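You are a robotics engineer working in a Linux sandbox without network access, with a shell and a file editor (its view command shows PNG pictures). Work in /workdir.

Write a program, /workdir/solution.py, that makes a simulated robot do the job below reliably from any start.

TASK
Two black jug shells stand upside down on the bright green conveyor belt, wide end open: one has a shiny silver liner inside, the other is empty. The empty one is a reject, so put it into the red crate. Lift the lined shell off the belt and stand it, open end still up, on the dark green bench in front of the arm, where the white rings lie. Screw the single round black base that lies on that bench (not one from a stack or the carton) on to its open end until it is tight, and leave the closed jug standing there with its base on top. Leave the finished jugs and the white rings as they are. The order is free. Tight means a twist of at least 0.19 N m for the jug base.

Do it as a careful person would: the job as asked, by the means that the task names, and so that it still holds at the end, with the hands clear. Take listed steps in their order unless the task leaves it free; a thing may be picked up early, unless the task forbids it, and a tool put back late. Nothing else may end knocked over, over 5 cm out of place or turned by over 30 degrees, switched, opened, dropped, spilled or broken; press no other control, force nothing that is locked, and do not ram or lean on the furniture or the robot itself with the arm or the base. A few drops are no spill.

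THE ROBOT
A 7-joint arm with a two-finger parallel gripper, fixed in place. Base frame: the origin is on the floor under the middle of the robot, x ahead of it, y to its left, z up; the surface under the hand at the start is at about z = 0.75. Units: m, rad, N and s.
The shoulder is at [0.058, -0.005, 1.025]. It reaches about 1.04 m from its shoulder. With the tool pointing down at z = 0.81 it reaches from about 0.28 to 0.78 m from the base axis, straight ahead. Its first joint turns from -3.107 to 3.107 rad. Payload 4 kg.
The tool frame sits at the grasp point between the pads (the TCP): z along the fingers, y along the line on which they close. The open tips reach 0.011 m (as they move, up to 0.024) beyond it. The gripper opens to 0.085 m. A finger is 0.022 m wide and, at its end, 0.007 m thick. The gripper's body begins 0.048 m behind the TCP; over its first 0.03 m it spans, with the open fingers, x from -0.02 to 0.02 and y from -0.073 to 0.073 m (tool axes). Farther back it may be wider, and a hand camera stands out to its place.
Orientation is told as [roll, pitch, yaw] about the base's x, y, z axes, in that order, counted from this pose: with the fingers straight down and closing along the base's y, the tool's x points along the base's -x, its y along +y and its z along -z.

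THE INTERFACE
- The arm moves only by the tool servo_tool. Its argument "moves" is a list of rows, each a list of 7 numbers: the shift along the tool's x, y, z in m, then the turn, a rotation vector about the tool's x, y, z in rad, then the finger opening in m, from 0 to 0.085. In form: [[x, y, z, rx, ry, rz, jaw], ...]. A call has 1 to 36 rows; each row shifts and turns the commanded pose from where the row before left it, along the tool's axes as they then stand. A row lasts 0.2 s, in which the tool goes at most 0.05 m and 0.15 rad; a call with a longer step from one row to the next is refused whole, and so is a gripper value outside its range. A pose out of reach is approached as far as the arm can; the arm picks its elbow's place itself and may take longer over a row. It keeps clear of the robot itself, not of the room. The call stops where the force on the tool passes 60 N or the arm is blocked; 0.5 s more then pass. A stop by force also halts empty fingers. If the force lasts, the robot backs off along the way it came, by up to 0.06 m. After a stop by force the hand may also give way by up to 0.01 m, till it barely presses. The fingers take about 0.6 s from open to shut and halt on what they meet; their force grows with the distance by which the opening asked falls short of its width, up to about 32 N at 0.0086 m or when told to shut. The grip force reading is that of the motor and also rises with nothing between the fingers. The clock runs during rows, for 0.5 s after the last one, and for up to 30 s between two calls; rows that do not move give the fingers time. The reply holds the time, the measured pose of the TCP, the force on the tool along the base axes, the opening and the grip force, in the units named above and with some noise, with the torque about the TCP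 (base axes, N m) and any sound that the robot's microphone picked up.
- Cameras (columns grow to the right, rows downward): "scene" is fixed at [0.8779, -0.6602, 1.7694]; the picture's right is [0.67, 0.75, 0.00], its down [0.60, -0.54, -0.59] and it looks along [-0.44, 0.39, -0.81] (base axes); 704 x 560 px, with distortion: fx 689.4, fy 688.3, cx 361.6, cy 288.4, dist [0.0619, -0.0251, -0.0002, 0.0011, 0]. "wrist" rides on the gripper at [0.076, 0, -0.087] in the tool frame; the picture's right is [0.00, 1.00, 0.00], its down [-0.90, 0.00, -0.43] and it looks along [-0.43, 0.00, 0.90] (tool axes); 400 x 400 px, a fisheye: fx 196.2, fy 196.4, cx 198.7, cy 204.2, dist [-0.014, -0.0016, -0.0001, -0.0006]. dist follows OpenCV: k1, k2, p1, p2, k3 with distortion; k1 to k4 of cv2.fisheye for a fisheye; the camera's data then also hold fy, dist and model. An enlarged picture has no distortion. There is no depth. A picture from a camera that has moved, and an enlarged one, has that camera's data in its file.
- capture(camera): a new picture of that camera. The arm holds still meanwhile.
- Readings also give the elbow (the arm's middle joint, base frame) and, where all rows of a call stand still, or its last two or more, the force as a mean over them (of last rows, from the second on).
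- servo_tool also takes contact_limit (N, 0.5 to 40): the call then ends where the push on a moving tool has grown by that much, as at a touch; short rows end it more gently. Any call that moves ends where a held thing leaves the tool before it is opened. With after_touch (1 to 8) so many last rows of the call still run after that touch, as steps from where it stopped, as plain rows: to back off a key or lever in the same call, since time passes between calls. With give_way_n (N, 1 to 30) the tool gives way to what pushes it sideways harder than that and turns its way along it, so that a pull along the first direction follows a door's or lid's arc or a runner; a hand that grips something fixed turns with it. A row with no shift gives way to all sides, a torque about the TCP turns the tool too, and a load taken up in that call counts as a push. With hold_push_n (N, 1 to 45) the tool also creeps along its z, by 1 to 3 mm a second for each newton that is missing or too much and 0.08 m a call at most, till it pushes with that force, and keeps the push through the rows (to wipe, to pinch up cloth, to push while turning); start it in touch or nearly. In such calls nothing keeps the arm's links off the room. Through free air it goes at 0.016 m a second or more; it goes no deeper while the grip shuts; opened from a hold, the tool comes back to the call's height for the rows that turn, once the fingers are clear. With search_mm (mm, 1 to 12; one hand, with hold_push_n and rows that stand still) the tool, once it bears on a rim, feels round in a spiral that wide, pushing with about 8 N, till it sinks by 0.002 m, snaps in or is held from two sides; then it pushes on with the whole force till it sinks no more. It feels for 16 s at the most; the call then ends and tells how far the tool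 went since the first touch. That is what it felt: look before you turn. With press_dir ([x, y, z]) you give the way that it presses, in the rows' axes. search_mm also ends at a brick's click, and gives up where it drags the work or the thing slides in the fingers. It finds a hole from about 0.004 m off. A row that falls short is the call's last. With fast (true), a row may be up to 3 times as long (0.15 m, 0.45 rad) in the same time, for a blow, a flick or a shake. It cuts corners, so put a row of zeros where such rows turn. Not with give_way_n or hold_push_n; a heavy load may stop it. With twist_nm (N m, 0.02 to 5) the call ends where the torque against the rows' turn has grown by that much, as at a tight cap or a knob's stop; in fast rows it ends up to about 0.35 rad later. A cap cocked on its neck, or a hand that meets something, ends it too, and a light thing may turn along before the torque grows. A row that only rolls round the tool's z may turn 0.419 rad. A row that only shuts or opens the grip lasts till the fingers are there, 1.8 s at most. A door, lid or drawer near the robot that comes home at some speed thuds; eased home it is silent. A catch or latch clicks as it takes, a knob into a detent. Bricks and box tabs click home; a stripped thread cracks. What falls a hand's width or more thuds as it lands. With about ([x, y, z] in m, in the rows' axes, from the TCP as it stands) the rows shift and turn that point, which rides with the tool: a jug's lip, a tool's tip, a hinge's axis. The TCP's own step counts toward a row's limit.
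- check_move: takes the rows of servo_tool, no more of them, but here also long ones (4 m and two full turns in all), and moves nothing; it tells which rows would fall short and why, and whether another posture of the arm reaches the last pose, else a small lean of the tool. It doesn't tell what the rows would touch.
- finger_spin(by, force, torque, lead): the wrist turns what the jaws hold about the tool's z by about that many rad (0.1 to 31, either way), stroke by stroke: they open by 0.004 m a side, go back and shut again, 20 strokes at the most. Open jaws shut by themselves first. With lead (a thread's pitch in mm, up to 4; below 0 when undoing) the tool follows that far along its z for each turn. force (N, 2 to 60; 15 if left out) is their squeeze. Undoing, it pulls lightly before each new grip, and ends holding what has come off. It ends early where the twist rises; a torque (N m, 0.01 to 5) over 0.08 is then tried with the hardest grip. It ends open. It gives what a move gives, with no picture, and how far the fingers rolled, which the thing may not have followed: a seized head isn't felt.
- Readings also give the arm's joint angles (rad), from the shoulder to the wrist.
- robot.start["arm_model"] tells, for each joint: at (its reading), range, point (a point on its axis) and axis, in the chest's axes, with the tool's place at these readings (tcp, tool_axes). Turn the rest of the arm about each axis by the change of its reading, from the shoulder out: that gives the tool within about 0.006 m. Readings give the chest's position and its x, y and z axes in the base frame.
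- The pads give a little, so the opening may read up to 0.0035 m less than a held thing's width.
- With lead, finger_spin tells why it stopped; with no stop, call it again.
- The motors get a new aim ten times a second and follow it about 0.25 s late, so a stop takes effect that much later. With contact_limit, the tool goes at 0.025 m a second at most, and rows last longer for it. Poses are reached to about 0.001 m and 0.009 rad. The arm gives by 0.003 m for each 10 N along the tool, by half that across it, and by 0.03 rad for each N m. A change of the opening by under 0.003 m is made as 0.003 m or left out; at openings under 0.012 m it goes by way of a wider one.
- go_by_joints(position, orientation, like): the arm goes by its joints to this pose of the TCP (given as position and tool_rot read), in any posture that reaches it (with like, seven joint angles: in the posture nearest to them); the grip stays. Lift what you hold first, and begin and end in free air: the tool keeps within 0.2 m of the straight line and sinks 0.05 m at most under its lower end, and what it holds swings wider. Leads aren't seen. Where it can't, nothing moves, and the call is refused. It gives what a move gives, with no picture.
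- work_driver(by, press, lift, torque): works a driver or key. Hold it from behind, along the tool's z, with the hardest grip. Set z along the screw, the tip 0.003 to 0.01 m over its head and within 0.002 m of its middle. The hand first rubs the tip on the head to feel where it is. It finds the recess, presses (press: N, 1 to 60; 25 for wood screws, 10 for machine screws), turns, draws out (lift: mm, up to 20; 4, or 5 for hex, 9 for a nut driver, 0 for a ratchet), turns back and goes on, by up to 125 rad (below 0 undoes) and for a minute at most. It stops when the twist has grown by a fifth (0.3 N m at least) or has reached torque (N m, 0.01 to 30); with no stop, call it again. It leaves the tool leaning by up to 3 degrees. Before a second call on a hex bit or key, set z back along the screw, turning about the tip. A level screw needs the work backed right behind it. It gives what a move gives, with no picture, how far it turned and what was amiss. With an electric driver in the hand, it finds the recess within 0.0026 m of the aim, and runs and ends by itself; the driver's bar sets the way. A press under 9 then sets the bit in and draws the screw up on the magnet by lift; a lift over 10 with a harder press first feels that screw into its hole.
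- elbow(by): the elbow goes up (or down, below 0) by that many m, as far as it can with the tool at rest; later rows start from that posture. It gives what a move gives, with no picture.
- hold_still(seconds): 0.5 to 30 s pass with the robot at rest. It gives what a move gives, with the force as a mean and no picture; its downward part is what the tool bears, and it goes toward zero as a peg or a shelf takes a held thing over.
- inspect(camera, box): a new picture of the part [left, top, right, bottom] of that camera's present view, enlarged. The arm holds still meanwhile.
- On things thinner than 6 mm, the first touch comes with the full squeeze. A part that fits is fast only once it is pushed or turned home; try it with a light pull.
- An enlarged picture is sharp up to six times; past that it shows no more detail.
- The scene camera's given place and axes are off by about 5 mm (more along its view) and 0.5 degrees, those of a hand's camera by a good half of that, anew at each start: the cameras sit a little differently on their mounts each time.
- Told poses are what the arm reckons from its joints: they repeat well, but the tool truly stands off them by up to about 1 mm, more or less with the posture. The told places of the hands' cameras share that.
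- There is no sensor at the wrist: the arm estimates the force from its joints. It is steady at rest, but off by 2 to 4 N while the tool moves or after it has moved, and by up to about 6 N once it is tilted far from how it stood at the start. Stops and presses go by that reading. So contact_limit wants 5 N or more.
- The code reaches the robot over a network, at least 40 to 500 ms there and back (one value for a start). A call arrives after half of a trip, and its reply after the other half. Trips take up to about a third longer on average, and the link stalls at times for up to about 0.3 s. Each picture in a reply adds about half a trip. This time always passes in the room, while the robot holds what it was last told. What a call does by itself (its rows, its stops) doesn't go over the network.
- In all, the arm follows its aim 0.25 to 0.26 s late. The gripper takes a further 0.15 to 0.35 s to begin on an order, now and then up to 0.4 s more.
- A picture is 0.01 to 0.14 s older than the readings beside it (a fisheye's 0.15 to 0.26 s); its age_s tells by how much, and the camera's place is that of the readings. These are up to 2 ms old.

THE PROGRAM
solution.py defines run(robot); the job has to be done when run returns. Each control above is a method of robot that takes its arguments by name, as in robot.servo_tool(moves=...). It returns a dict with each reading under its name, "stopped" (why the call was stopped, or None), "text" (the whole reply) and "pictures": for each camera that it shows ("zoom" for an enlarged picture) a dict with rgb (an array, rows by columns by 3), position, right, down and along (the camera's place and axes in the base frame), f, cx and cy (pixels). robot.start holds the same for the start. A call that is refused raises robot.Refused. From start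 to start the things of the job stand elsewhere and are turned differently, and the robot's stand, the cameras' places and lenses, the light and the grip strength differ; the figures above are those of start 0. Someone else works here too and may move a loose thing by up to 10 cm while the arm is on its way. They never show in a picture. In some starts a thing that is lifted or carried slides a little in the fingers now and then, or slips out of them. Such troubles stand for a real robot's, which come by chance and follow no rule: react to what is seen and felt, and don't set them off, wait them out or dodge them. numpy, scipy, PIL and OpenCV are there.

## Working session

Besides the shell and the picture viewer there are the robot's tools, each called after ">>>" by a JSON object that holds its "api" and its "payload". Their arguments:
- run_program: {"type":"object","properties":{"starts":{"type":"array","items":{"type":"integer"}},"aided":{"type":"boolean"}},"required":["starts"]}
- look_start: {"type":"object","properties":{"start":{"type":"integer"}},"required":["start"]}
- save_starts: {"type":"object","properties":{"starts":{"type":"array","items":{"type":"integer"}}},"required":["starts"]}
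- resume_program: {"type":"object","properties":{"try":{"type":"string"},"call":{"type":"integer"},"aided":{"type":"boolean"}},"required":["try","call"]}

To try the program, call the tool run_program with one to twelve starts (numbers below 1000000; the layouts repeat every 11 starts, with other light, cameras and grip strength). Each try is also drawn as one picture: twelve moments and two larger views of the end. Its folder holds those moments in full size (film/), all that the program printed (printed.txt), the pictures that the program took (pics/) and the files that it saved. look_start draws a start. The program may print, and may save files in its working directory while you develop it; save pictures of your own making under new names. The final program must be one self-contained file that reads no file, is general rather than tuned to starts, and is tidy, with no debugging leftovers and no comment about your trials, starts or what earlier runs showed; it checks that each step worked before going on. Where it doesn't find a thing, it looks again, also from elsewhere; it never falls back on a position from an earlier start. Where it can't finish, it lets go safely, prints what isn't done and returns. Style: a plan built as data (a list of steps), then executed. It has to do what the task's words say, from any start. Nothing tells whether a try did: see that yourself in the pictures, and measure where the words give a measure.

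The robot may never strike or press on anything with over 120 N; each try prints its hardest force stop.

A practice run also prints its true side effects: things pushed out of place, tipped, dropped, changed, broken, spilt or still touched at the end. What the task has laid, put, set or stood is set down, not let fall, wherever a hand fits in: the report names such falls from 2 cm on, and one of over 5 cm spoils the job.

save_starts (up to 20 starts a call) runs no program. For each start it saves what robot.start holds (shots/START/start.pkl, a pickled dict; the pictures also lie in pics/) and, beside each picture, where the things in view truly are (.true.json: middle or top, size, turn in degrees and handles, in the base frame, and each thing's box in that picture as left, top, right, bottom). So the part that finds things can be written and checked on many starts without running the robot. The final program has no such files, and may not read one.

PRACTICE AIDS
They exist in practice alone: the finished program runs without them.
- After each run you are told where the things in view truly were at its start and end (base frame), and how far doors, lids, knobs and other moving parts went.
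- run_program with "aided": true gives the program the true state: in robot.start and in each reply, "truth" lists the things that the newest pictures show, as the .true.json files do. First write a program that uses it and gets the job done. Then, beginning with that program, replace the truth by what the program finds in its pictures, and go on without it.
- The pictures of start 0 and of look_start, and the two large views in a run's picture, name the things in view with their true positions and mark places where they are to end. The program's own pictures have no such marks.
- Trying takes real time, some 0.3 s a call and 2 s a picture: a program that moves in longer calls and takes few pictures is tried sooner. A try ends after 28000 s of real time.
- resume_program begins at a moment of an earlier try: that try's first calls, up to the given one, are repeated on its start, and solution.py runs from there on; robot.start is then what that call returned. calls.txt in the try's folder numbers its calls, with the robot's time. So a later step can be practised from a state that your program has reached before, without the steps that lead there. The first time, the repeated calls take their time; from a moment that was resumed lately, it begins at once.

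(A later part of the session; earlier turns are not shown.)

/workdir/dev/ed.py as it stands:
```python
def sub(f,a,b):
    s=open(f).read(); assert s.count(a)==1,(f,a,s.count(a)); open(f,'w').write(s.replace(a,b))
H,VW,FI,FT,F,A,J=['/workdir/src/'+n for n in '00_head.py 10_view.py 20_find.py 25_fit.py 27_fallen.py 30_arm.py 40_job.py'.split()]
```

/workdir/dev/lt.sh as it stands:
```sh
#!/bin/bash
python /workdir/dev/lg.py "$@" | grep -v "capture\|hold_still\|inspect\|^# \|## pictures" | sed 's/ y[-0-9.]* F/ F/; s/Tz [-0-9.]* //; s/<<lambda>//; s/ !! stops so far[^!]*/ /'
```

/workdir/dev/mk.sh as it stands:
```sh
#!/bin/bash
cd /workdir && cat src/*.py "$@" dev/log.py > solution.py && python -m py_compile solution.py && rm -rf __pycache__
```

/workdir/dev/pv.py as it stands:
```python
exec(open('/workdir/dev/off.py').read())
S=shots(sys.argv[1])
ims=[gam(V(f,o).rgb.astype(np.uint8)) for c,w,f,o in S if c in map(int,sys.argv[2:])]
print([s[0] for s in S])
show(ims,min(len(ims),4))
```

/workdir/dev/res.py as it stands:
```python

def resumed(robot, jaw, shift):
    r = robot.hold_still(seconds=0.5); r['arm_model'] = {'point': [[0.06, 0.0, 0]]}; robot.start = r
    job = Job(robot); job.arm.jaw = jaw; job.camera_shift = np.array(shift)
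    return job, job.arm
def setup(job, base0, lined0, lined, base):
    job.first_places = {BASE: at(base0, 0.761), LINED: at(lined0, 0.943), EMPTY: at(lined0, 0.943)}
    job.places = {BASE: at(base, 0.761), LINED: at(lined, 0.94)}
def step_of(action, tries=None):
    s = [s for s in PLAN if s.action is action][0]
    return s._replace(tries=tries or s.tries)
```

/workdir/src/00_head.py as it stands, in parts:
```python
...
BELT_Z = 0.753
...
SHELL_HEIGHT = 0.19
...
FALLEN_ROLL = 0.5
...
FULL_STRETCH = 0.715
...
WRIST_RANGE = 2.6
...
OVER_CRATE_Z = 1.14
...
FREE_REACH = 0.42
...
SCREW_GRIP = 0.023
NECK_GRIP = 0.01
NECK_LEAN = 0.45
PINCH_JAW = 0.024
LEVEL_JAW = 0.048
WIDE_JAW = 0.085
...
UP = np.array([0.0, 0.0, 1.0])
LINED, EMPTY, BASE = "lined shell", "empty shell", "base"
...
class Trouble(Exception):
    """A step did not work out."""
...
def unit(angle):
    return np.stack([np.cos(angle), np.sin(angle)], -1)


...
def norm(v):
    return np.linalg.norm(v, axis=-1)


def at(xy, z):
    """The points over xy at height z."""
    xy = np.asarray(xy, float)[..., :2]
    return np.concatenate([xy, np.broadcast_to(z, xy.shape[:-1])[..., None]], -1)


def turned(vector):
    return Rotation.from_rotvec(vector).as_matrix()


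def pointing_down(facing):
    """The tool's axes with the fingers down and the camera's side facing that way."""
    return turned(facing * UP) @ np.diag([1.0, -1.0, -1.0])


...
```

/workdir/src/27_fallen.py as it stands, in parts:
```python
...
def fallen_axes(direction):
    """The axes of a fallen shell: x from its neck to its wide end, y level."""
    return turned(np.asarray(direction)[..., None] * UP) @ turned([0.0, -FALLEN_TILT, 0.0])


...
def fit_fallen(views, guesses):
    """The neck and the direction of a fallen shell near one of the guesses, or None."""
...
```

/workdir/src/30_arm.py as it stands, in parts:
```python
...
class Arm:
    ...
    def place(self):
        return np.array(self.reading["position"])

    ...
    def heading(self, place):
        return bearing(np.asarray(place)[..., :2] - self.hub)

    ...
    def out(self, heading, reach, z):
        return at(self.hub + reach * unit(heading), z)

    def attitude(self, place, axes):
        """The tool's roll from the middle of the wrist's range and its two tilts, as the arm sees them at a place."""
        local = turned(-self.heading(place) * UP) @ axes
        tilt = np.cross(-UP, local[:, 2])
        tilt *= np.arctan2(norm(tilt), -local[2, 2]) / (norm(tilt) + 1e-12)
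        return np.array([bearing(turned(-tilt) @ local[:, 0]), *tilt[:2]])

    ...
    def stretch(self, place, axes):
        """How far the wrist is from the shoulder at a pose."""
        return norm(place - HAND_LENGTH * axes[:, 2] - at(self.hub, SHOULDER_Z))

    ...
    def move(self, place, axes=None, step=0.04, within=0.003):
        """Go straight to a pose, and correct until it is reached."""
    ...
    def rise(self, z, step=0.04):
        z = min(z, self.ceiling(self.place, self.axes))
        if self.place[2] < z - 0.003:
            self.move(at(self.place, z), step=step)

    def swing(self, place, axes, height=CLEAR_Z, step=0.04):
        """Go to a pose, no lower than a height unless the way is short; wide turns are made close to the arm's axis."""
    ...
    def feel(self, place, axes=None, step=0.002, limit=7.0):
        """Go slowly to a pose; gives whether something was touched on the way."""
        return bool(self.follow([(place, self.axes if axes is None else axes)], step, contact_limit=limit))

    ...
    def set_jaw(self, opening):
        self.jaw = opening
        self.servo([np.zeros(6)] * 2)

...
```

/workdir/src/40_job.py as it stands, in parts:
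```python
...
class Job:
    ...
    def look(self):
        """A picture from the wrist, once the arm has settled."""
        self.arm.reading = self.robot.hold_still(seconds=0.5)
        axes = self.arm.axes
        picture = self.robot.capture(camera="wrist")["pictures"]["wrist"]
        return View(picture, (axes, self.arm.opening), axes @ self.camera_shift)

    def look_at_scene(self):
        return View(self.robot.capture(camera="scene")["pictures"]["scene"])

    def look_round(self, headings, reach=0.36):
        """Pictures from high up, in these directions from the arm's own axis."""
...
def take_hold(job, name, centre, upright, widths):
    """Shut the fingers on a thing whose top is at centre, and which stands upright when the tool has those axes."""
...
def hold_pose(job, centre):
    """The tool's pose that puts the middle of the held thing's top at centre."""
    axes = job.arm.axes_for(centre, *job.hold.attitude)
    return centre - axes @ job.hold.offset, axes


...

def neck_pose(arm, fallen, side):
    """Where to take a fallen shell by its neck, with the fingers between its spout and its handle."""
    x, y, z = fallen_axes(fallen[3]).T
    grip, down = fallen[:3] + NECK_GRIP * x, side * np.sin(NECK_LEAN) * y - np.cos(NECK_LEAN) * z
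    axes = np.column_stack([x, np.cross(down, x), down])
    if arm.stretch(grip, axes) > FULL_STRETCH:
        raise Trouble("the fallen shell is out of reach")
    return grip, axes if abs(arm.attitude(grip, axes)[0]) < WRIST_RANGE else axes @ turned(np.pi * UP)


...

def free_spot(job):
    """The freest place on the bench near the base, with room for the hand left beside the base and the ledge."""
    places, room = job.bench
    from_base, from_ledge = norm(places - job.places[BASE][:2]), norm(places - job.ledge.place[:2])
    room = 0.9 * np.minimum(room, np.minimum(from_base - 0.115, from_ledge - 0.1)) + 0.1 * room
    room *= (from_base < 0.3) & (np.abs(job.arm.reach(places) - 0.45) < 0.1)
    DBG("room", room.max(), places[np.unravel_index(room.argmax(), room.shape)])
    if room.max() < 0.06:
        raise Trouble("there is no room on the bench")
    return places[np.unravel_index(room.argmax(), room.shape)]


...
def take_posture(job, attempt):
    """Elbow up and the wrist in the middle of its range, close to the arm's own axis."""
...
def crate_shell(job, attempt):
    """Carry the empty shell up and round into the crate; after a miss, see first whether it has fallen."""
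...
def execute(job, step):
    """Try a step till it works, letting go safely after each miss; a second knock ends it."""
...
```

>>> {"api": "resume_program", "payload": {"try": "039_start149", "call": 175, "aided": true}}

```text
start 149: the program crashed; ended at 422 s after 76 calls; force stops 0; side effects: none; picture: runs/047_start149/film.png
truly, at the start (base frame, m): empty jug shell middle [0.68, -0.346, 0.848], turned -135.0 degrees; reject crate middle [0.565, -0.008, 0.82], turned 60.0 degrees; jug shell middle [0.534, -0.484, 0.848], turned 15.0 degrees; near bench top [0.218, -0.359, 0.75], turned -135.0 degrees; silicone seal ring middle [0.23, -0.252, 0.752], turned -135.0 degrees; silicone seal ring middle [0.293, -0.672, 0.925], turned 23.0 degrees
truly, at the end (base frame, m): empty jug shell middle [0.644, -0.634, 0.805], turned 124.0 degrees; reject crate middle [0.565, -0.008, 0.82], turned 60.0 degrees; jug shell middle [0.258, -0.397, 0.845], turned -142.0 degrees; silicone seal ring middle [0.414, -0.297, 0.752], turned -95.0 degrees; vacuum jug middle [0.385, -0.754, 0.855], turned -98.0 degrees; vacuum jug's liner middle [0.383, -0.77, 0.847], turned -51.0 degrees; silicone seal ring middle [0.383, -0.77, 0.925], turned -51.0 degrees; vacuum jug middle [0.289, -0.656, 0.855], turned -76.0 degrees; vacuum jug's liner middle [0.293, -0.672, 0.847], turned 23.0 degrees; silicone seal ring middle [0.293, -0.672, 0.925], turned 23.0 degrees; pressure screw middle [0.246, -0.407, 0.938], turned to 0.0 degrees (shut 0.0, open 900.0); jug base middle [0.246, -0.407, 0.938], turned -164.0 degrees
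truly, parts that move: pressure screw turns from 0 (shut) to 900 (open) degrees: 0 at the start, 0 to 0 on the way, 0 at the end
0.45 0.01 0.0 False [ 0.0004 -0.0009 -0.0007] [0.084, 0.084, 0.084, 0.084, 0.084] [([0.643, -0.501, 0.805], -141.0, 82)] [([0.642, -0.502, 0.806], -147.0, 80)] [([0.64, -0.503, 0.806], -148.0, 78)] [([0.64, -0.503, 0.826], -148.0, 78)]
0.45 0.012 0.006 True [-0.0001  0.     -0.0303] [0.0759, 0.0649, 0.0645, 0.0645, 0.0645] [([0.644, -0.505, 0.805], -145.0, 82)] [([0.643, -0.505, 0.805], -144.0, 81)] [([0.646, -0.508, 0.806], -146.0, 80)] [([0.649, -0.51, 0.806], -147.0, 85)]
0.6 0.014 0.004 True [ 0.0008 -0.0027 -0.0149] [0.0695, 0.0513, 0.0508, 0.0508, 0.0508] [([0.644, -0.511, 0.805], -150.0, 82)] [([0.641, -0.511, 0.806], -153.0, 78)] [([0.643, -0.514, 0.808], -153.0, 75)] [([0.647, -0.52, 0.805], -157.0, 83)]
0.7 0.018 0.002 True [-0.0001 -0.0014 -0.0206] [0.0, 0.0, 0.0, 0.0, 0.0] [([0.665, -0.538, 0.805], 172.0, 82)] [([0.665, -0.538, 0.805], 171.0, 81)] [([0.656, -0.605, 0.806], 134.0, 82)] [([0.657, -0.605, 0.805], 134.0, 82)]
Traceback (most recent call last):
  File "solution.py", line 1412, in run
    _run(L)
    ~~~~^^^
  File "solution.py", line 1369, in run
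    arm.rise(arm.place[2] + 0.02, 0.005); o.append(arm.opening)
    ~~~~~~~~^^^^^^^^^^^^^^^^^^^^^^^^^^^^
  File "solution.py", line 630, in rise
    self.move(at(self.place, z), step=step)
    ~~~~~~~~~^^^^^^^^^^^^^^^^^^^^^^^^^^^^^^
  File "solution.py", line 621, in move
    self.travel([(place, axes)], step)
    ~~~~~~~~~~~^^^^^^^^^^^^^^^^^^^^^^^
  File "solution.py", line 615, in travel
    raise (Trouble if "left the tool" in stopped else Blocked)(stopped.split(";")[0])
<run_path>.Trouble: stopped in row 5: the held thing left the tool
```

```bash
cd /workdir && python - <<'P'
exec(open('/workdir/dev/ed.py').read())
s=open(J).read(); a=s.index('def neck_pose'); b=s.index('def free_spot')
open(J,'w').write(s[:a]+'''def neck_axes(arm, fallen, side):
    """How to hold the hand to take a fallen shell by its neck, with the fingers between its spout and its handle."""
    x, y, z = fallen_axes(fallen[3]).T
    down = side * np.sin(FALLEN_ROLL) * y - np.cos(FALLEN_ROLL) * z
    axes = np.column_stack([x, np.cross(down, x), down])
    if arm.stretch(fallen[:3], axes) > FULL_STRETCH:
        raise Trouble("the fallen shell is out of reach")
    return axes if abs(arm.attitude(fallen[:3], axes)[0]) < WRIST_RANGE else axes @ turned(np.pi * UP)


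def take_neck(job, fallen, side):
    """Take the fallen empty shell as far along its tapering neck as the open fingers fit; gives its direction."""
    arm, views = job.arm, []
    for back in (0.12, 0.07):
        axes = neck_axes(arm, fallen, side)
        arm.swing(fallen[:3] - back * axes[:, 2], axes)
        views.append(job.look())
        fallen = fit_fallen(views, [fallen])
        if fallen is None:
            raise Trouble("the fallen shell cannot be pinned down")
    axes, (x, y, _) = neck_axes(arm, fallen, side), fallen_axes(fallen[3]).T
    for along in (0.009, 0.006, 0.003):
        grip = fallen[:3] + along * x + 0.004 * axes[:, 2]
        arm.move(grip - 0.055 * axes[:, 2], axes, step=0.01, within=0.001)
        arm.feel(grip, axes, step=0.003)
        DBG("neck", along, (arm.place - grip) @ axes)
        if norm(arm.place - grip) < 0.007:
            middle = at(fallen[:3] + SHELL_HEIGHT / 2 * x - 0.015 * side * y, BELT_Z + SHELL_HEIGHT)
            take_hold(job, EMPTY, middle, axes, (0.07, WIDE_JAW))
            return fallen[3]
    raise Trouble("the fingers do not get round the fallen shell's neck")


def fetch_fallen_shell(job, fallen, side):
    """Lift the fallen empty shell, and turn it along the crate with the wrist on the arm's side; gives the way on."""
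    arm, (crate, crate_turn) = job.arm, job.crate
    turn = crate_turn - take_neck(job, fallen, side)
    axes = max((turned((turn + flip) * UP) @ arm.axes for flip in (0.0, np.pi)),
               key=lambda option: option[:2, 2] @ unit(arm.heading(crate)))
    top = arm.out(arm.heading(job.first_places[LINED]) + 0.1, FREE_REACH, OVER_CRATE_Z + 0.03)
    arm.swing(*hold_pose(job, top), step=0.02)
    job.hold = job.hold._replace(attitude=arm.attitude(crate, axes))
    arm.swing(*hold_pose(job, top))
    return [top]


'''+s[b:])
sub(H,'NECK_GRIP = 0.01\nNECK_LEAN = 0.45\n','')
P
cat > dev/x146.py <<'P'

def run(robot):
    job, arm = resumed(robot, 0.024, [-0.0002,0.0003,0.0049])
    setup(job, [0.3,-0.3], [0.67,0.035], [0.409,-0.098], [0.409,-0.098])
    job.crate = (np.array([0.305,0.45]), np.radians(90)); job.places[EMPTY] = at([0.59,0.06], 0.943)
    s = step_of(crate_shell, 3)
    print(execute(job, s._replace(action=lambda job, attempt: crate_shell(job, attempt + 1))))
P
dev/mk.sh dev/res.py dev/x146.py; dev/lt.sh 039_start146 376 384 | cut -c1-200
```

```text
376 move [8] t730.2 [0.5611,0.034,0.9366] F[0.6,0.4,-2.9] o 0.0051 39.8
377 crate_shell [15] t731.6 [0.5452,0.0307,1.0892] F[-0.1,-0.6,-0.2] o 0.0 33.6 !! stopped in row 4: the held thing left the tool
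381 set_jaw [2] t734.9 [0.5452,0.0307,1.0892] F[0.5,-0.8,-0.4] o 0.024 0.1
382 ease_off [8] t737.2 [0.5447,0.0312,1.1294] F[-0.8,0.1,-1.0] o 0.024 0.1
383 swing [17] t740.5 [0.3429,0.2917,1.166] F[1.0,-0.2,-1.6] o 0.024 0.0 !! out of reach,approached as far as the arm can: row 11 (row 11: joint 1 at its end (1 is at the shoulder); short by 0.023 m a
```

>>> {"api": "resume_program", "payload": {"try": "039_start146", "call": 382}}

```text
start 146: the program ran to its end; ended at 914 s after 99 calls; force stops 0; side effects: none; picture: runs/048_start146/film.png
truly, at the start (base frame, m): empty jug shell middle [0.675, 0.236, 0.848], turned -90.0 degrees; reject crate middle [0.305, 0.45, 0.82], turned 90.0 degrees; jug shell middle [0.67, 0.035, 0.848], turned 60.0 degrees; near bench top [0.358, -0.1, 0.75], turned -90.0 degrees; silicone seal ring middle [0.632, -0.268, 0.925], turned 68.0 degrees
truly, at the end (base frame, m): empty jug shell middle [0.808, 0.115, 0.805], turned -146.0 degrees; reject crate middle [0.305, 0.45, 0.82], turned 90.0 degrees; jug shell middle [0.394, -0.092, 0.845], turned -22.0 degrees; silicone seal ring middle [0.453, 0.082, 0.752], turned -50.0 degrees; jug shell's liner middle [0.409, -0.098, 0.852], turned 178.0 degrees; silicone seal ring middle [0.632, -0.268, 0.925], turned 68.0 degrees; silicone seal ring middle [0.765, -0.274, 0.925], turned -6.0 degrees; vacuum jug middle [0.618, -0.259, 0.855], turned -31.0 degrees; vacuum jug middle [0.756, -0.261, 0.855], turned -53.0 degrees; vacuum jug's liner middle [0.632, -0.268, 0.847], turned 68.0 degrees; vacuum jug's liner middle [0.765, -0.274, 0.847], turned -6.0 degrees
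truly, parts that move: pressure screw turns from 0 (shut) to 900 (open) degrees: 0 at the start, 0 to 1.4 on the way, 1.4 at the end; pressure screw turns from 0 (shut) to 900 (open) degrees: 0 at the start, 0 to 1.1 on the way, 1.1 at the end; pressure screw turns from 0 (shut) to 900 (open) degrees: 0 at the start, 0 to 0 on the way, 0 at the end; pressure screw turns from 0 (shut) to 900 (open) degrees: 0 at the start, 0 to 0 on the way, 0 at the end; pressure screw turns from 0 (shut) to 900 (open) degrees: 0.8 at the start, 0.8 to 1.3 on the way, 1.3 at the end; pressure screw turns from 0 (shut) to 900 (open) degrees: 0.8 at the start, 0.8 to 1.4 on the way, 1.4 at the end; pressure screw turns from 0 (shut) to 900 (open) degrees: 1.1 at the start, 1.1 to 1.2 on the way, 1.2 at the end; pressure screw turns from 0 (shut) to 900 (open) degrees: 1.3 at the start, 1.3 to 1.3 on the way, 1.3 at the end
Trying to put the empty shell into the crate: stopped in row 3: the held thing left the tool
Trying to put the empty shell into the crate: stopped in row 6: the held thing left the tool
Trying to put the empty shell into the crate: stopped in row 3: the held thing left the tool
False
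```

```bash
cd /workdir && cat > dev/lq.sh <<'P'
#!/bin/bash
grep -v "capture\|hold_still\|## pictures" /workdir/runs/$1/log.txt | sed -E 's/<[^ ]*//; s/ \[[-0-9.,]*\] F\[/ F[/; s/ Tz [-0-9.]*//; s/ !! stops so far[^!]*/ /' | cut -c1-190
P
chmod +x dev/lq.sh; dev/lq.sh $(ls runs | grep start146 | tail -1)
```

```text
2 take_posture [5] t740.2 [0.38,0.0205,1.1889] F[1.3,-1.8,-1.9] o 0.024 0.2 q[2.0,0.0,2.0,1.4,-0.0,1.7,-1.0]
3 take_posture go_by_joints[] t746.2 [0.3793,0.0199,1.1902] F[0.7,-0.1,-0.6] o 0.024 0.1 q[1.5,-0.0,1.5,1.4,0.0,1.7,-1.6]
4 swing [13] t749.5 [0.1654,0.3441,1.1906] F[0.6,-0.7,0.0] o 0.024 0.1 q[2.0,0.1,0.9,1.3,-0.1,1.8,-1.4]
## crate floor 0.0 1.0
7 swing [12] t754.9 [0.4529,0.1481,1.1885] F[0.2,0.0,-0.3] o 0.0852 0.0 q[1.0,0.4,1.2,1.1,-0.4,1.9,-1.2]
10 swing [5] t758.1 [0.477,0.0471,1.1901] F[0.7,1.3,-1.4] o 0.0852 0.1 q[0.8,0.4,1.2,1.1,-0.4,1.9,-1.2]
13 swing [5] t761.5 [0.4759,-0.0577,1.1902] F[0.7,-0.8,0.4] o 0.0852 0.0 q[0.6,0.4,1.3,1.1,-0.4,1.9,-1.2]
## shine [0.41, -0.099, 0.943] 0.8927
## fallen [[0.6505, 0.0638, 0.7972, 0.2381], [0.8579, 0.0852, 0.8054, 3.1057]] [0.8877, 0.6993]
16 swing [20] t769.7 [0.6524,0.0045,0.9021] F[2.0,-0.6,-0.2] o 0.0852 0.1 q[-0.0,0.9,0.5,1.1,-0.9,1.5,0.9]
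## fallen [[0.6546, 0.0658, 0.7974, 0.2637]] [0.922]
19 swing [4] t772.8 [0.6563,0.0312,0.8583] F[2.7,-0.8,-1.5] o 0.0852 0.1 q[0.0,1.0,0.5,1.1,-0.9,1.4,0.9]
## fallen [[0.6505, 0.0692, 0.7961, 0.2295]] [0.8579]
22 move [3] t775.8 [0.6597,0.0468,0.8416] F[2.6,-1.1,-1.2] o 0.0852 0.1 q[0.1,1.0,0.5,1.2,-0.9,1.4,0.9]
23 feel [19,7.0] t780.2 [0.6598,0.0693,0.8014] F[2.1,-1.7,0.1] o 0.0852 0.4 q[0.1,1.0,0.5,1.2,-1.0,1.3,0.9] !! stopped in row 19: the force on the tool changed by as much as was asked; the c
## neck 0.009 [0.0007, -0.0002, -0.0086]
24 move [5] t781.9 [0.656,0.0443,0.8415] F[2.5,-1.5,-0.9] o 0.0852 0.0 q[0.1,1.0,0.5,1.2,-0.9,1.4,0.9]
25 move [1] t782.8 [0.6565,0.046,0.8404] F[2.5,-1.8,-0.9] o 0.0852 0.0 q[0.1,1.0,0.5,1.2,-0.9,1.4,0.9]
26 feel [19,7.0] t787.3 [0.6563,0.0721,0.7957] F[2.0,-1.6,0.9] o 0.0855 0.2 q[0.1,1.0,0.5,1.2,-1.0,1.3,0.9]
## neck 0.006 [0.0003, -0.0008, -0.0023]
27 set_jaw [2] t788.8 [0.6555,0.0736,0.7972] F[0.7,-1.3,2.6] o 0.0843 39.3 q[0.1,1.0,0.5,1.2,-1.0,1.3,0.9]
28 swing [27] t790.7 [0.6555,0.0735,0.8412] F[2.4,-2.7,-0.3] o 0.0 33.7 q[0.1,1.0,0.5,1.2,-0.9,1.3,0.9] !! stopped in row 3: the held thing left the tool; the commanded pose is now the measu
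# Trying to put the empty shell into the crate: stopped in row 3: the held thing left the tool
32 set_jaw [2] t794.0 [0.6553,0.0733,0.8401] F[2.7,-2.2,-0.4] o 0.024 0.0 q[0.1,1.0,0.5,1.2,-0.9,1.3,0.9]
33 ease_off [8] t796.4 [0.6559,0.0538,0.8752] F[3.0,-1.2,-1.3] o 0.024 0.2 q[0.1,0.9,0.5,1.2,-0.9,1.4,0.8]
34 move [8] t798.9 [0.6559,0.0529,1.0203] F[2.5,-0.2,-1.8] o 0.024 0.0 q[0.0,0.8,0.5,0.9,-0.8,1.7,0.6]
35 swing [23] t804.2 [0.166,0.3441,1.1903] F[1.6,-0.3,-0.6] o 0.024 0.1 q[1.4,0.1,0.2,1.3,-0.0,1.8,-1.5]
## crate floor 0.0 1.0
38 swing [12] t809.6 [0.4524,0.1484,1.1911] F[0.3,0.4,-0.6] o 0.0852 0.1 q[0.8,0.3,0.7,1.1,-0.2,1.8,-1.4]
41 swing [5] t812.8 [0.4781,0.047,1.1895] F[1.5,-0.9,-0.5] o 0.0852 0.0 q[0.6,0.3,0.7,1.1,-0.2,1.8,-1.4]
44 swing [5] t816.1 [0.4759,-0.0575,1.1906] F[0.9,-0.4,-0.2] o 0.0852 0.2 q[0.4,0.3,0.8,1.1,-0.2,1.8,-1.4]
## fallen [[0.6733, 0.1089, 0.798, -0.1279], [0.8709, 0.0573, 0.8059, 2.7659]] [0.8802, 0.6199]
47 swing [25] t825.4 [0.6531,0.054,0.9019] F[4.1,-1.5,-0.7] o 0.0852 0.0 q[0.1,0.8,0.4,1.4,-0.9,1.2,0.6]
## fallen [[0.6762, 0.1099, 0.7968, -0.0952]] [0.8976]
50 swing [4] t828.5 [0.6655,0.0778,0.8574] F[2.5,-1.4,-1.3] o 0.0852 0.1 q[0.1,0.8,0.4,1.4,-0.9,1.1,0.6]
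## fallen [[0.6772, 0.1095, 0.7986, -0.1012]] [0.9033]
53 move [3] t831.5 [0.6784,0.0848,0.8439] F[2.8,-1.6,-1.3] o 0.0852 0.0 q[0.1,0.9,0.4,1.3,-1.0,1.1,0.6]
54 feel [19,7.0] t834.8 [0.6832,0.1005,0.8168] F[1.3,-2.0,-0.7] o 0.0852 0.1 q[0.1,0.9,0.4,1.3,-1.0,1.0,0.6] !! stopped in row 13: the force on the tool changed by as much as was asked; the 
## neck 0.009 [-0.0, -0.0009, -0.0231]
55 move [4] t836.3 [0.675,0.0843,0.8442] F[3.1,-1.5,-0.1] o 0.0852 0.1 q[0.1,0.9,0.4,1.4,-0.9,1.1,0.6]
56 feel [19,7.0] t841.0 [0.6833,0.1082,0.7998] F[1.6,-1.7,0.7] o 0.0852 0.0 q[0.1,0.9,0.3,1.4,-1.0,1.0,0.6] !! stopped in row 19: the force on the tool changed by as much as was asked; the c
## neck 0.006 [0.0003, 0.0004, -0.0047]
57 set_jaw [2] t843.0 [0.6831,0.1096,0.8029] F[0.7,0.2,4.2] o 0.0816 39.5 q[0.1,0.9,0.3,1.4,-1.0,1.0,0.6]
58 swing [27] t844.8 [0.6834,0.1092,0.8989] F[1.5,-1.6,-1.2] o 0.0075 2.3 q[0.1,0.8,0.4,1.3,-0.9,1.1,0.5] !! stopped in row 6: the held thing left the tool; the commanded pose is now the mea
# Trying to put the empty shell into the crate: stopped in row 6: the held thing left the tool
62 set_jaw [2] t848.1 [0.6835,0.1093,0.8989] F[1.6,-1.6,-1.2] o 0.024 0.2 q[0.1,0.8,0.4,1.3,-0.9,1.1,0.5]
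63 ease_off [8] t850.4 [0.6768,0.0904,0.9345] F[3.3,-2.0,-0.4] o 0.024 0.1 q[0.1,0.8,0.4,1.3,-0.8,1.2,0.4]
64 move [5] t852.1 [0.6769,0.0904,1.0191] F[2.4,-1.2,-1.4] o 0.024 0.0 q[0.1,0.7,0.4,1.1,-0.8,1.4,0.3]
65 swing [24] t857.6 [0.1646,0.3434,1.19] F[0.3,-0.7,-1.0] o 0.024 0.1 q[1.2,0.1,-0.1,1.3,0.0,1.8,-1.6]
## crate floor 0.0 1.0
68 swing [12] t862.9 [0.4512,0.1516,1.1891] F[0.3,0.1,-0.9] o 0.0852 0.1 q[0.6,0.3,0.3,1.1,-0.1,1.8,-1.5]
71 swing [5] t866.3 [0.4766,0.0499,1.1897] F[1.1,-0.9,-0.7] o 0.0852 0.1 q[0.4,0.3,0.4,1.1,-0.1,1.8,-1.5]
74 swing [5] t869.5 [0.4767,-0.0549,1.1908] F[1.0,-1.8,-0.9] o 0.0852 0.1 q[0.2,0.3,0.5,1.1,-0.1,1.8,-1.4]
## fallen [[0.6866, 0.1439, 0.7978, 5.883], [0.8612, 0.0474, 0.8051, 8.8258]] [0.8521, 0.6829]
77 swing [23] t878.3 [0.6538,0.0957,0.9023] F[0.7,-1.4,-0.3] o 0.0852 0.0 q[0.1,0.7,0.3,1.6,-0.8,0.8,0.3]
## fallen [[0.6892, 0.1472, 0.7965, 5.8895]] [0.8646]
80 swing [4] t881.4 [0.6699,0.119,0.8569] F[2.5,0.5,-0.7] o 0.0852 0.1 q[0.1,0.8,0.2,1.5,-0.9,0.8,0.3]
## fallen [[0.6862, 0.1435, 0.7963, 5.937]] [0.9126]
83 move [2] t884.3 [0.6814,0.1192,0.8417] F[1.9,-0.8,-0.4] o 0.0852 0.1 q[0.1,0.8,0.2,1.5,-0.9,0.8,0.3]
84 feel [19,7.0] t887.6 [0.689,0.1334,0.8152] F[1.5,-0.5,-0.4] o 0.0852 0.1 q[0.1,0.9,0.2,1.5,-0.9,0.7,0.3] !! stopped in row 13: the force on the tool changed by as much as was asked; the c
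## neck 0.009 [-0.0007, -0.0012, -0.0239]
85 move [4] t889.2 [0.6783,0.1184,0.8414] F[1.6,-2.0,-0.5] o 0.0852 0.0 q[0.1,0.8,0.2,1.5,-0.9,0.8,0.3]
86 move [1] t890.1 [0.6783,0.1212,0.841] F[2.5,-2.8,-1.6] o 0.0852 0.0 q[0.1,0.8,0.2,1.5,-0.9,0.8,0.3]
87 move [1] t891.0 [0.6779,0.1199,0.8408] F[2.0,-1.9,-1.6] o 0.0852 0.1 q[0.1,0.8,0.2,1.5,-0.9,0.8,0.3]
88 feel [19,7.0] t895.5 [0.6908,0.1409,0.8] F[1.6,-1.6,-0.1] o 0.0852 0.1 q[0.1,0.9,0.1,1.5,-0.9,0.7,0.3] !! stopped in row 19: the force on the tool changed by as much as was asked; the com
## neck 0.006 [-0.0004, -0.0007, -0.0071]
89 move [5] t897.2 [0.6764,0.1205,0.8406] F[2.4,-1.1,-1.8] o 0.0852 0.0 q[0.1,0.8,0.2,1.5,-0.9,0.8,0.3]
90 move [1] t898.1 [0.6753,0.1208,0.8418] F[2.2,-1.2,-1.0] o 0.0852 0.2 q[0.1,0.8,0.2,1.5,-0.9,0.8,0.3]
91 feel [19,7.0] t902.6 [0.6897,0.1442,0.795] F[0.3,-1.7,2.8] o 0.0855 0.3 q[0.1,0.9,0.1,1.5,-0.9,0.7,0.4]
## neck 0.003 [-0.0001, -0.0008, -0.0017]
92 set_jaw [2] t904.1 [0.6901,0.1457,0.797] F[0.0,-0.7,3.7] o 0.0843 33.5 q[0.1,0.9,0.1,1.5,-0.9,0.7,0.4]
93 swing [29] t905.4 [0.6907,0.145,0.8439] F[1.3,-1.4,-2.1] o 0.0348 0.0 q[0.1,0.8,0.2,1.4,-0.8,0.8,0.3] !! stopped in row 3: the held thing left the tool; the commanded pose is now the meas
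# Trying to put the empty shell into the crate: stopped in row 3: the held thing left the tool
97 set_jaw [2] t908.9 [0.6906,0.1453,0.8442] F[1.5,-1.6,-1.2] o 0.024 0.0 q[0.1,0.8,0.2,1.4,-0.8,0.8,0.3]
98 ease_off [8] t911.2 [0.6795,0.128,0.8792] F[2.3,-0.8,-1.5] o 0.024 0.1 q[0.1,0.7,0.2,1.5,-0.8,0.8,0.2]
99 move [8] t913.5 [0.6799,0.1276,1.0197] F[1.8,-1.3,-1.7] o 0.024 0.0 q[0.1,0.6,0.3,1.3,-0.7,1.1,-0.0]
# False
```

```bash
cd /workdir && ls runs | tail -4 && python dev/pv.py 048_start146 12 18 21 30 43 52 82 95
```

```text
045_start149
046_start149
047_start149
048_start146
[6, 9, 12, 15, 18, 21, 30, 31, 37, 40, 43, 46, 49, 52, 60, 61, 67, 70, 73, 76, 79, 82, 95, 96]
```

View /workdir/dev/t.png

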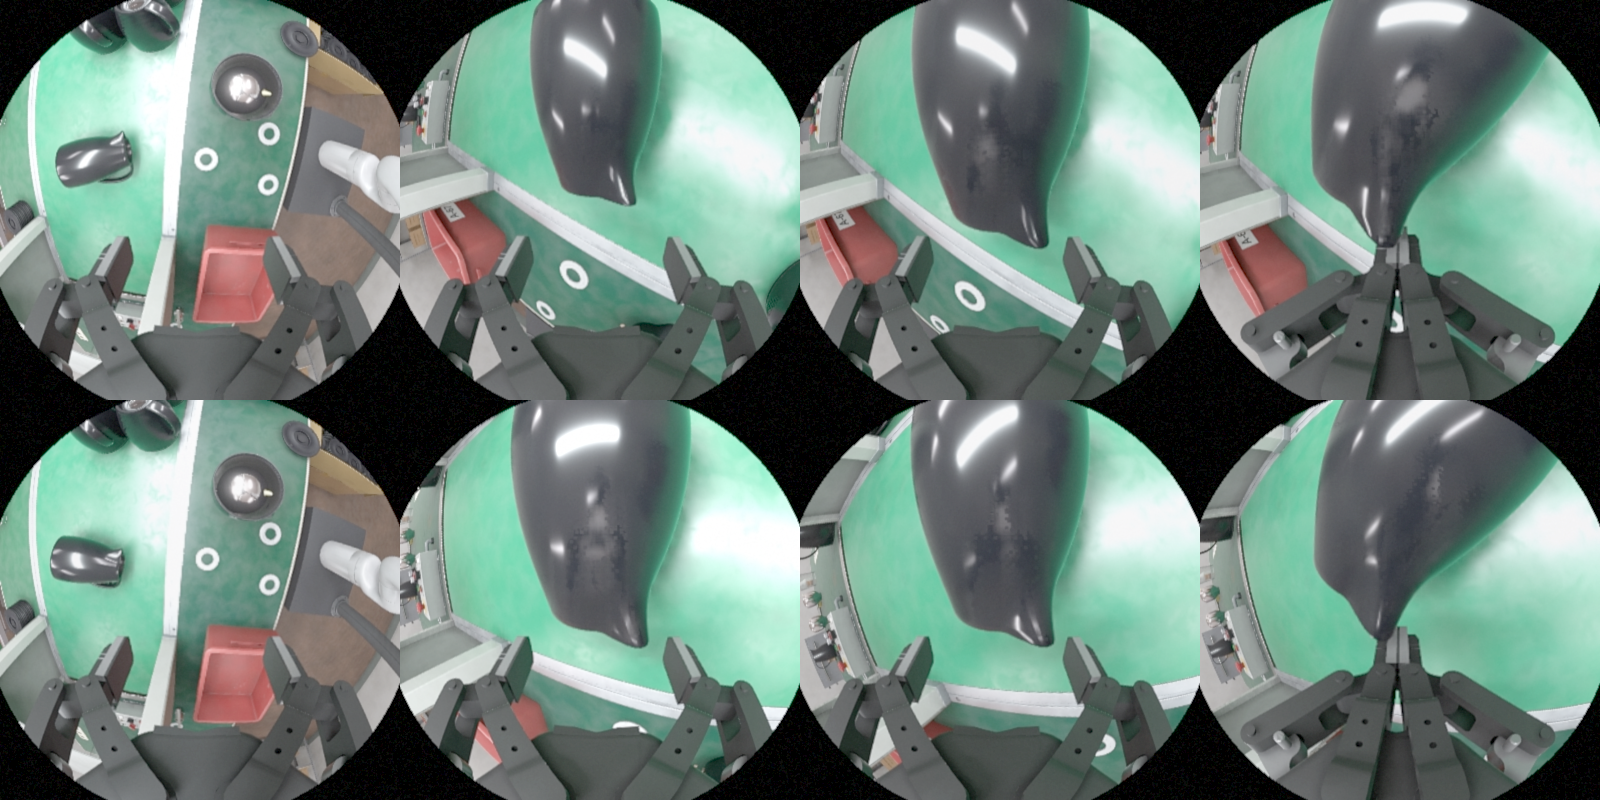

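```bash
cd /workdir && cat > dev/x.py <<'P'

def run(robot):
    job, arm = resumed(robot, 0.085, [-0.0002,0.0003,0.0049])
    take_posture(job, 0)
    fallen, side = np.array([0.6505, 0.0692, 0.7961, 0.2295]), 1
    def tr(): return [(np.round(x['centre'],4).tolist(), x['yaw'], x['tilt']) for x in arm.reading['truth'] if x['name'].startswith('empty')]
    def pose(fallen, lean):
        x, y, z = fallen_axes(fallen[3]).T
        out = np.cos(FALLEN_ROLL) * side * y - np.sin(FALLEN_ROLL) * z
        bar = fallen[:3] + 0.089 * out + 0.072 * x
        return bar, pointing_down(fallen[3]) @ turned([-side * lean, 0, 0])
    for lean in (0.3, 0.5, 0.15):
        views = []; arm.jaw = WIDE_JAW
        for back in (0.17, 0.11):
            bar, axes = pose(fallen, lean)
            arm.swing(bar - back * axes[:, 2] - 0.04 * axes[:, 0], axes, 0.93)
            views.append(job.look())
            fallen = fit_fallen(views, [fallen])
        bar, axes = pose(fallen, lean)
        arm.jaw = 0.022
        arm.move(bar - 0.06 * axes[:, 2], axes, step=0.01, within=0.001)
        job.look()
        t0 = tr()
        t = arm.feel(bar - 0.005 * axes[:, 2], axes, step=0.003)
        off = (arm.place - bar) @ axes
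        t1 = tr()
        arm.set_jaw(0.0); o = [arm.opening]; t2 = tr(); grip = arm.place
        job.look()
        try:
            arm.rise(arm.place[2] + 0.15, 0.01); o.append(arm.opening); t3 = tr()
            job.look()
            for _ in range(2):
                arm.reading = robot.hold_still(seconds=4); o.append(arm.opening)
            print(lean, np.round(bar, 4), t, np.round(off, 4), o, t0, t1, t2, t3, tr())
            arm.feel(grip, axes, step=0.005)
        except Trouble as e:
            print(lean, np.round(bar, 4), t, np.round(off, 4), o, t0, t1, t2, e)
        arm.set_jaw(0.024)
        arm.move(grip - 0.1 * axes[:, 2], axes, step=0.01)
P
dev/mk.sh dev/res.py dev/x.py
```

```text
(no output)
```

>>> {"api": "resume_program", "payload": {"try": "039_start146", "call": 382, "aided": true}}

```text
start 146: the program crashed; ended at 791 s after 25 calls; force stops 0; side effects: none; picture: runs/049_start146/film.png
truly, at the start (base frame, m): empty jug shell middle [0.675, 0.236, 0.848], turned -90.0 degrees; reject crate middle [0.305, 0.45, 0.82], turned 90.0 degrees; jug shell middle [0.67, 0.035, 0.848], turned 60.0 degrees; near bench top [0.358, -0.1, 0.75], turned -90.0 degrees; silicone seal ring middle [0.632, -0.268, 0.925], turned 68.0 degrees
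truly, at the end (base frame, m): empty jug shell middle [0.754, 0.109, 0.805], turned -70.0 degrees; reject crate middle [0.305, 0.45, 0.82], turned 90.0 degrees; jug shell middle [0.394, -0.092, 0.845], turned -22.0 degrees; silicone seal ring middle [0.453, 0.082, 0.752], turned -50.0 degrees; jug shell's liner middle [0.409, -0.098, 0.852], turned 178.0 degrees
0.3 [0.7178 0.1591 0.7634] True [-0.0003  0.0004 -0.0321] [0.0096, 0.0096, 0.0096, 0.0096] [([0.743, 0.102, 0.805], -82.0, 82)] [([0.744, 0.097, 0.806], -83.0, 81)] [([0.757, 0.104, 0.806], -72.0, 82)] [([0.757, 0.099, 0.914], -72.0, 80)] [([0.758, 0.099, 0.914], -72.0, 80)]
Traceback (most recent call last):
  File "solution.py", line 1432, in run
    _run(L)
    ~~~~^^^
  File "solution.py", line 1372, in run
    arm.swing(bar - back * axes[:, 2] - 0.04 * axes[:, 0], axes, 0.93)
    ~~~~~~~~~^^^^^^^^^^^^^^^^^^^^^^^^^^^^^^^^^^^^^^^^^^^^^^^^^^^^^^^^^
  File "solution.py", line 642, in swing
    self.travel(poses + [(place, axes)], step)
    ~~~~~~~~~~~^^^^^^^^^^^^^^^^^^^^^^^^^^^^^^^
  File "solution.py", line 613, in travel
    raise (Trouble if "left the tool" in stopped else Blocked)(stopped.split(";")[0])
<run_path>.Blocked: stopped in row 4: the arm was blocked (hand on something outside)
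```

```bash
cd /workdir; dev/lq.sh 049_start146 | cut -c1-150; python dev/pv.py 049_start146 6 9 12 16 19
```

```text
2 take_posture [5] t740.2 [0.3797,0.0196,1.1895] F[1.4,-1.7,-1.8] o 0.0852 0.1 q[2.0,0.0,2.0,1.4,-0.0,1.7,-1.0] || empty[0.743,0.102,0.805]-82/82 jug 
3 take_posture go_by_joints[] t746.2 [0.3796,0.02,1.1898] F[0.9,0.0,-1.2] o 0.0852 0.1 q[1.5,-0.0,1.5,1.4,0.0,1.7,-1.6] || empty[0.743,0.102,0.805]-82
4 swing [26] t752.1 [0.6573,0.203,0.9257] F[-0.6,1.1,-1.7] o 0.0852 0.0 q[0.7,1.0,0.7,0.8,-0.3,1.5,0.0] || empty[0.743,0.102,0.805]-82/82 jug s[0.394,
## fallen [[0.6522, 0.0714, 0.7968, 0.1343]] [0.7541]
7 swing [4] t755.3 [0.6733,0.1854,0.8669] F[-0.7,1.8,-0.4] o 0.0852 0.2 q[0.7,1.1,0.8,0.8,-0.4,1.4,-0.0] || empty[0.743,0.102,0.805]-82/82 jug s[0.394
## fallen [[0.6523, 0.0715, 0.7972, 0.1326]] [0.6819]
10 move [7] t759.2 [0.7154,0.1765,0.8203] F[-0.5,0.3,-0.5] o 0.0225 0.1 q[0.6,1.2,0.7,0.6,-0.4,1.4,-0.1] || empty[0.743,0.102,0.805]-82/82 jug s[0.394
13 feel [19,7.0] t763.7 [0.7164,0.168,0.7942] F[-1.6,1.0,-0.5] o 0.0225 0.1 q[0.6,1.2,0.7,0.7,-0.4,1.4,-0.1] || empty[0.744,0.097,0.806]-83/81 jug s[0
14 set_jaw [2] t765.4 [0.7166,0.1685,0.7943] F[-1.5,0.2,-0.3] o 0.0096 41.6 q[0.6,1.2,0.7,0.7,-0.4,1.4,-0.1] || empty[0.757,0.104,0.806]-72/82 jug s[0
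17 move [13] t770.2 [0.7164,0.168,0.9162] F[-1.1,0.4,-2.4] o 0.0096 42.4 q[0.5,1.2,0.7,0.4,-0.3,1.7,-0.1] || empty[0.757,0.099,0.914]-72/80 jug s[0.39
# 0.3 [0.7178 0.1591 0.7634] True [-0.0003  0.0004 -0.0321] [0.0096, 0.0096, 0.0096, 0.0096] [([0.743, 0.102, 0.805], -82.0, 82)] [([0.744, 0.097, 0.8
22 feel [25,7.0] t784.9 [0.7171,0.1683,0.8389] F[-0.7,-1.2,0.1] o 0.0 31.8 q[0.6,1.2,0.7,0.6,-0.3,1.5,-0.1] || empty[0.75,0.104,0.808]-73/76 jug s[0.3
23 set_jaw [2] t786.4 [0.7171,0.1687,0.8393] F[-0.7,-0.7,-0.2] o 0.024 0.0 q[0.6,1.2,0.7,0.6,-0.3,1.5,-0.1] || empty[0.754,0.109,0.805]-70/82 jug s[0.
24 move [6] t788.2 [0.7126,0.1971,0.8892] F[-0.7,0.2,-0.1] o 0.024 0.1 q[0.5,1.2,0.7,0.4,-0.3,1.7,-0.1] || empty[0.754,0.109,0.805]-70/82 jug s[0.394,
25 swing [4] t790.6 [0.6839,0.192,0.9144] F[-0.7,0.2,-0.6] o 0.0852 0.0 q[0.6,1.2,0.8,0.5,-0.2,1.7,-0.2] || empty[0.754,0.109,0.805]-70/82 jug s[0.394
[6, 9, 12, 16, 19]
```

View /workdir/dev/t.png

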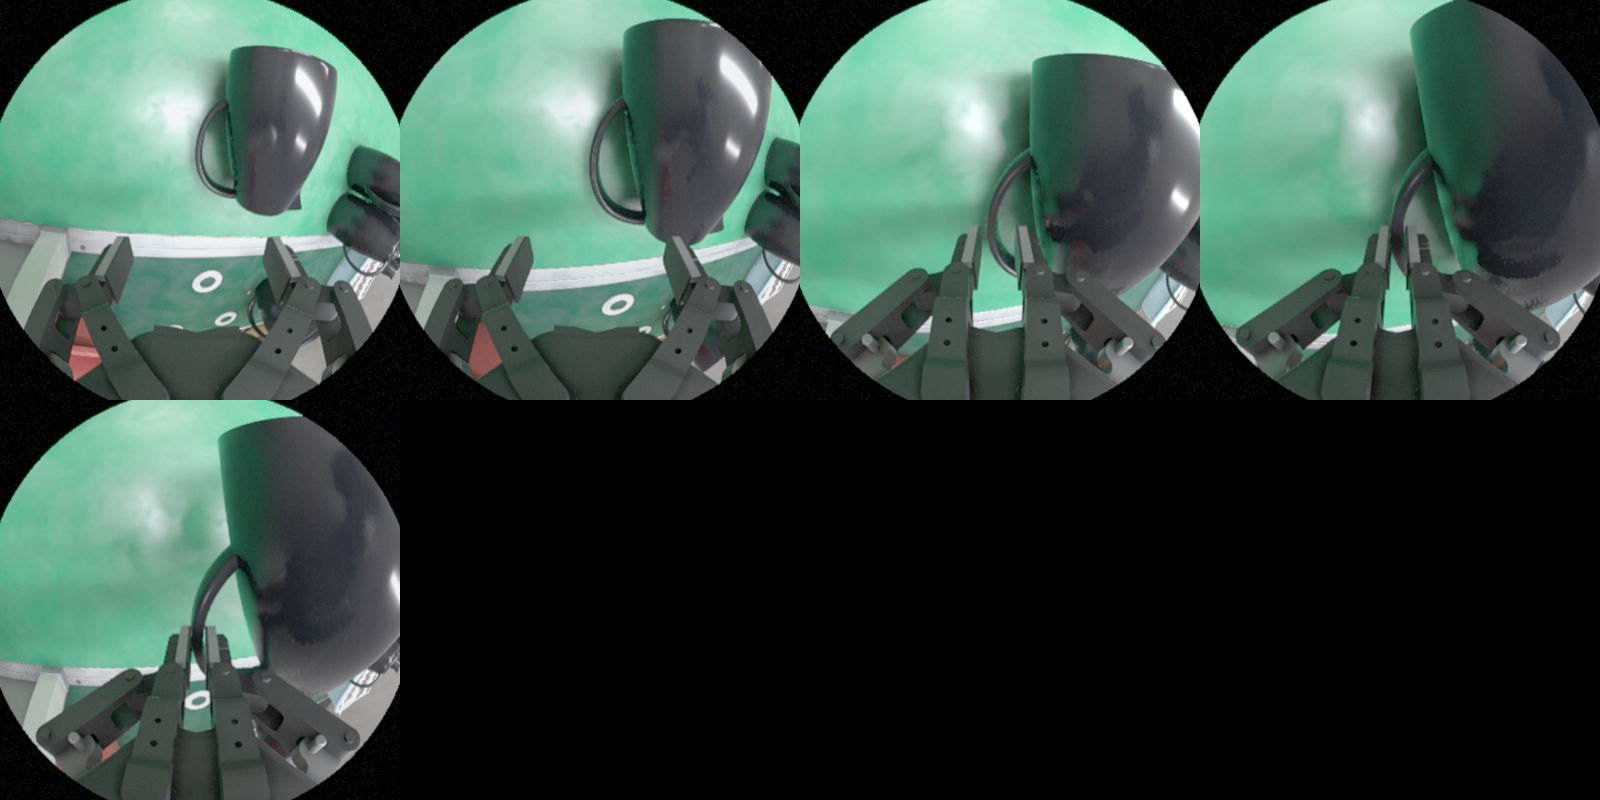

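```bash
cd /workdir && cat > dev/x.py <<'P'

def run(robot):
    job, arm = resumed(robot, 0.03, [-0.0002,0.0003,0.0049])
    take_posture(job, 0)
    job.look_round([0.6]); job.look_round([0.0])
    fallen, side = np.array([0.6523, 0.0715, 0.7972, 0.135]), 1
    for lean, back in ((0.3, 0.14), (0.7, 0.1), (0.95, 0.08), (1.15, 0.06)):
        axes = pointing_down(fallen[3]) @ turned([0, lean, 0])
        try:
            arm.swing(fallen[:3] - back * axes[:, 2], axes, 0.82)
        except Trouble as e:
            print(lean, e); break
        job.look()
    job.look_at_scene()
P
dev/mk.sh dev/res.py dev/x.py
```

```text
(no output)
```

>>> {"api": "resume_program", "payload": {"try": "039_start146", "call": 382}}

```text
start 146: the program ran to its end; ended at 771 s after 22 calls; force stops 0; side effects: none; picture: runs/050_start146/film.png
truly, at the start (base frame, m): empty jug shell middle [0.675, 0.236, 0.848], turned -90.0 degrees; reject crate middle [0.305, 0.45, 0.82], turned 90.0 degrees; jug shell middle [0.67, 0.035, 0.848], turned 60.0 degrees; near bench top [0.358, -0.1, 0.75], turned -90.0 degrees; silicone seal ring middle [0.632, -0.268, 0.925], turned 68.0 degrees
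truly, at the end (base frame, m): empty jug shell middle [0.743, 0.102, 0.805], turned -82.0 degrees; reject crate middle [0.305, 0.45, 0.82], turned 90.0 degrees; jug shell middle [0.394, -0.092, 0.845], turned -22.0 degrees; silicone seal ring middle [0.453, 0.082, 0.752], turned -50.0 degrees; jug shell's liner middle [0.409, -0.098, 0.852], turned 178.0 degrees; vacuum jug middle [0.618, -0.259, 0.855], turned -31.0 degrees; vacuum jug's liner middle [0.632, -0.268, 0.847], turned 68.0 degrees; jug base middle [0.632, -0.268, 0.761], turned -31.0 degrees; silicone seal ring middle [0.632, -0.268, 0.925], turned 68.0 degrees; vacuum jug middle [0.756, -0.261, 0.855], turned -53.0 degrees; vacuum jug's liner middle [0.765, -0.274, 0.847], turned -6.0 degrees; jug base middle [0.765, -0.274, 0.761], turned -53.0 degrees; silicone seal ring middle [0.765, -0.274, 0.925], turned -6.0 degrees
```

```bash
cd /workdir; R=$(ls runs | tail -1); dev/lq.sh $R | cut -c1-150; python dev/pv.py $R 15 18 21 22
```

```text
2 take_posture [5] t740.2 [0.38,0.0204,1.1889] F[1.3,-1.8,-1.9] o 0.03 0.2 q[2.0,0.0,2.0,1.4,-0.0,1.7,-1.0]
3 take_posture go_by_joints[] t746.2 [0.3793,0.0204,1.1896] F[0.2,-0.4,-1.1] o 0.03 0.1 q[1.5,-0.0,1.4,1.4,0.0,1.7,-1.6]
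4 swing [7] t748.5 [0.3568,0.2033,1.1906] F[1.3,-0.5,-0.6] o 0.03 0.1 q[1.5,0.2,1.2,1.3,-0.2,1.8,-1.3]
7 swing [8] t752.4 [0.4204,-0.0001,1.19] F[0.3,-0.4,-1.1] o 0.03 0.2 q[1.0,0.2,1.4,1.3,-0.2,1.8,-1.3]
10 swing [15] t757.6 [0.6114,0.0657,0.9306] F[1.0,-1.1,-0.6] o 0.03 0.1 q[0.6,0.6,0.7,1.7,-0.5,0.8,0.5]
13 swing [5] t762.7 [0.5881,0.0628,0.8738] F[0.0,0.8,-1.2] o 0.03 0.1 q[0.1,0.5,-0.1,2.2,-0.1,-0.3,0.1]
16 swing [4] t766.0 [0.5875,0.0626,0.844] F[0.5,0.5,-0.5] o 0.03 0.1 q[0.0,0.7,-0.1,2.4,0.0,-1.0,0.1]
19 swing [4] t769.2 [0.5977,0.0633,0.8214] F[0.5,1.2,-0.5] o 0.03 0.1 q[0.0,1.0,-0.1,2.4,0.0,-1.5,0.1]
[6, 9, 12, 15, 18, 21, 22]
```

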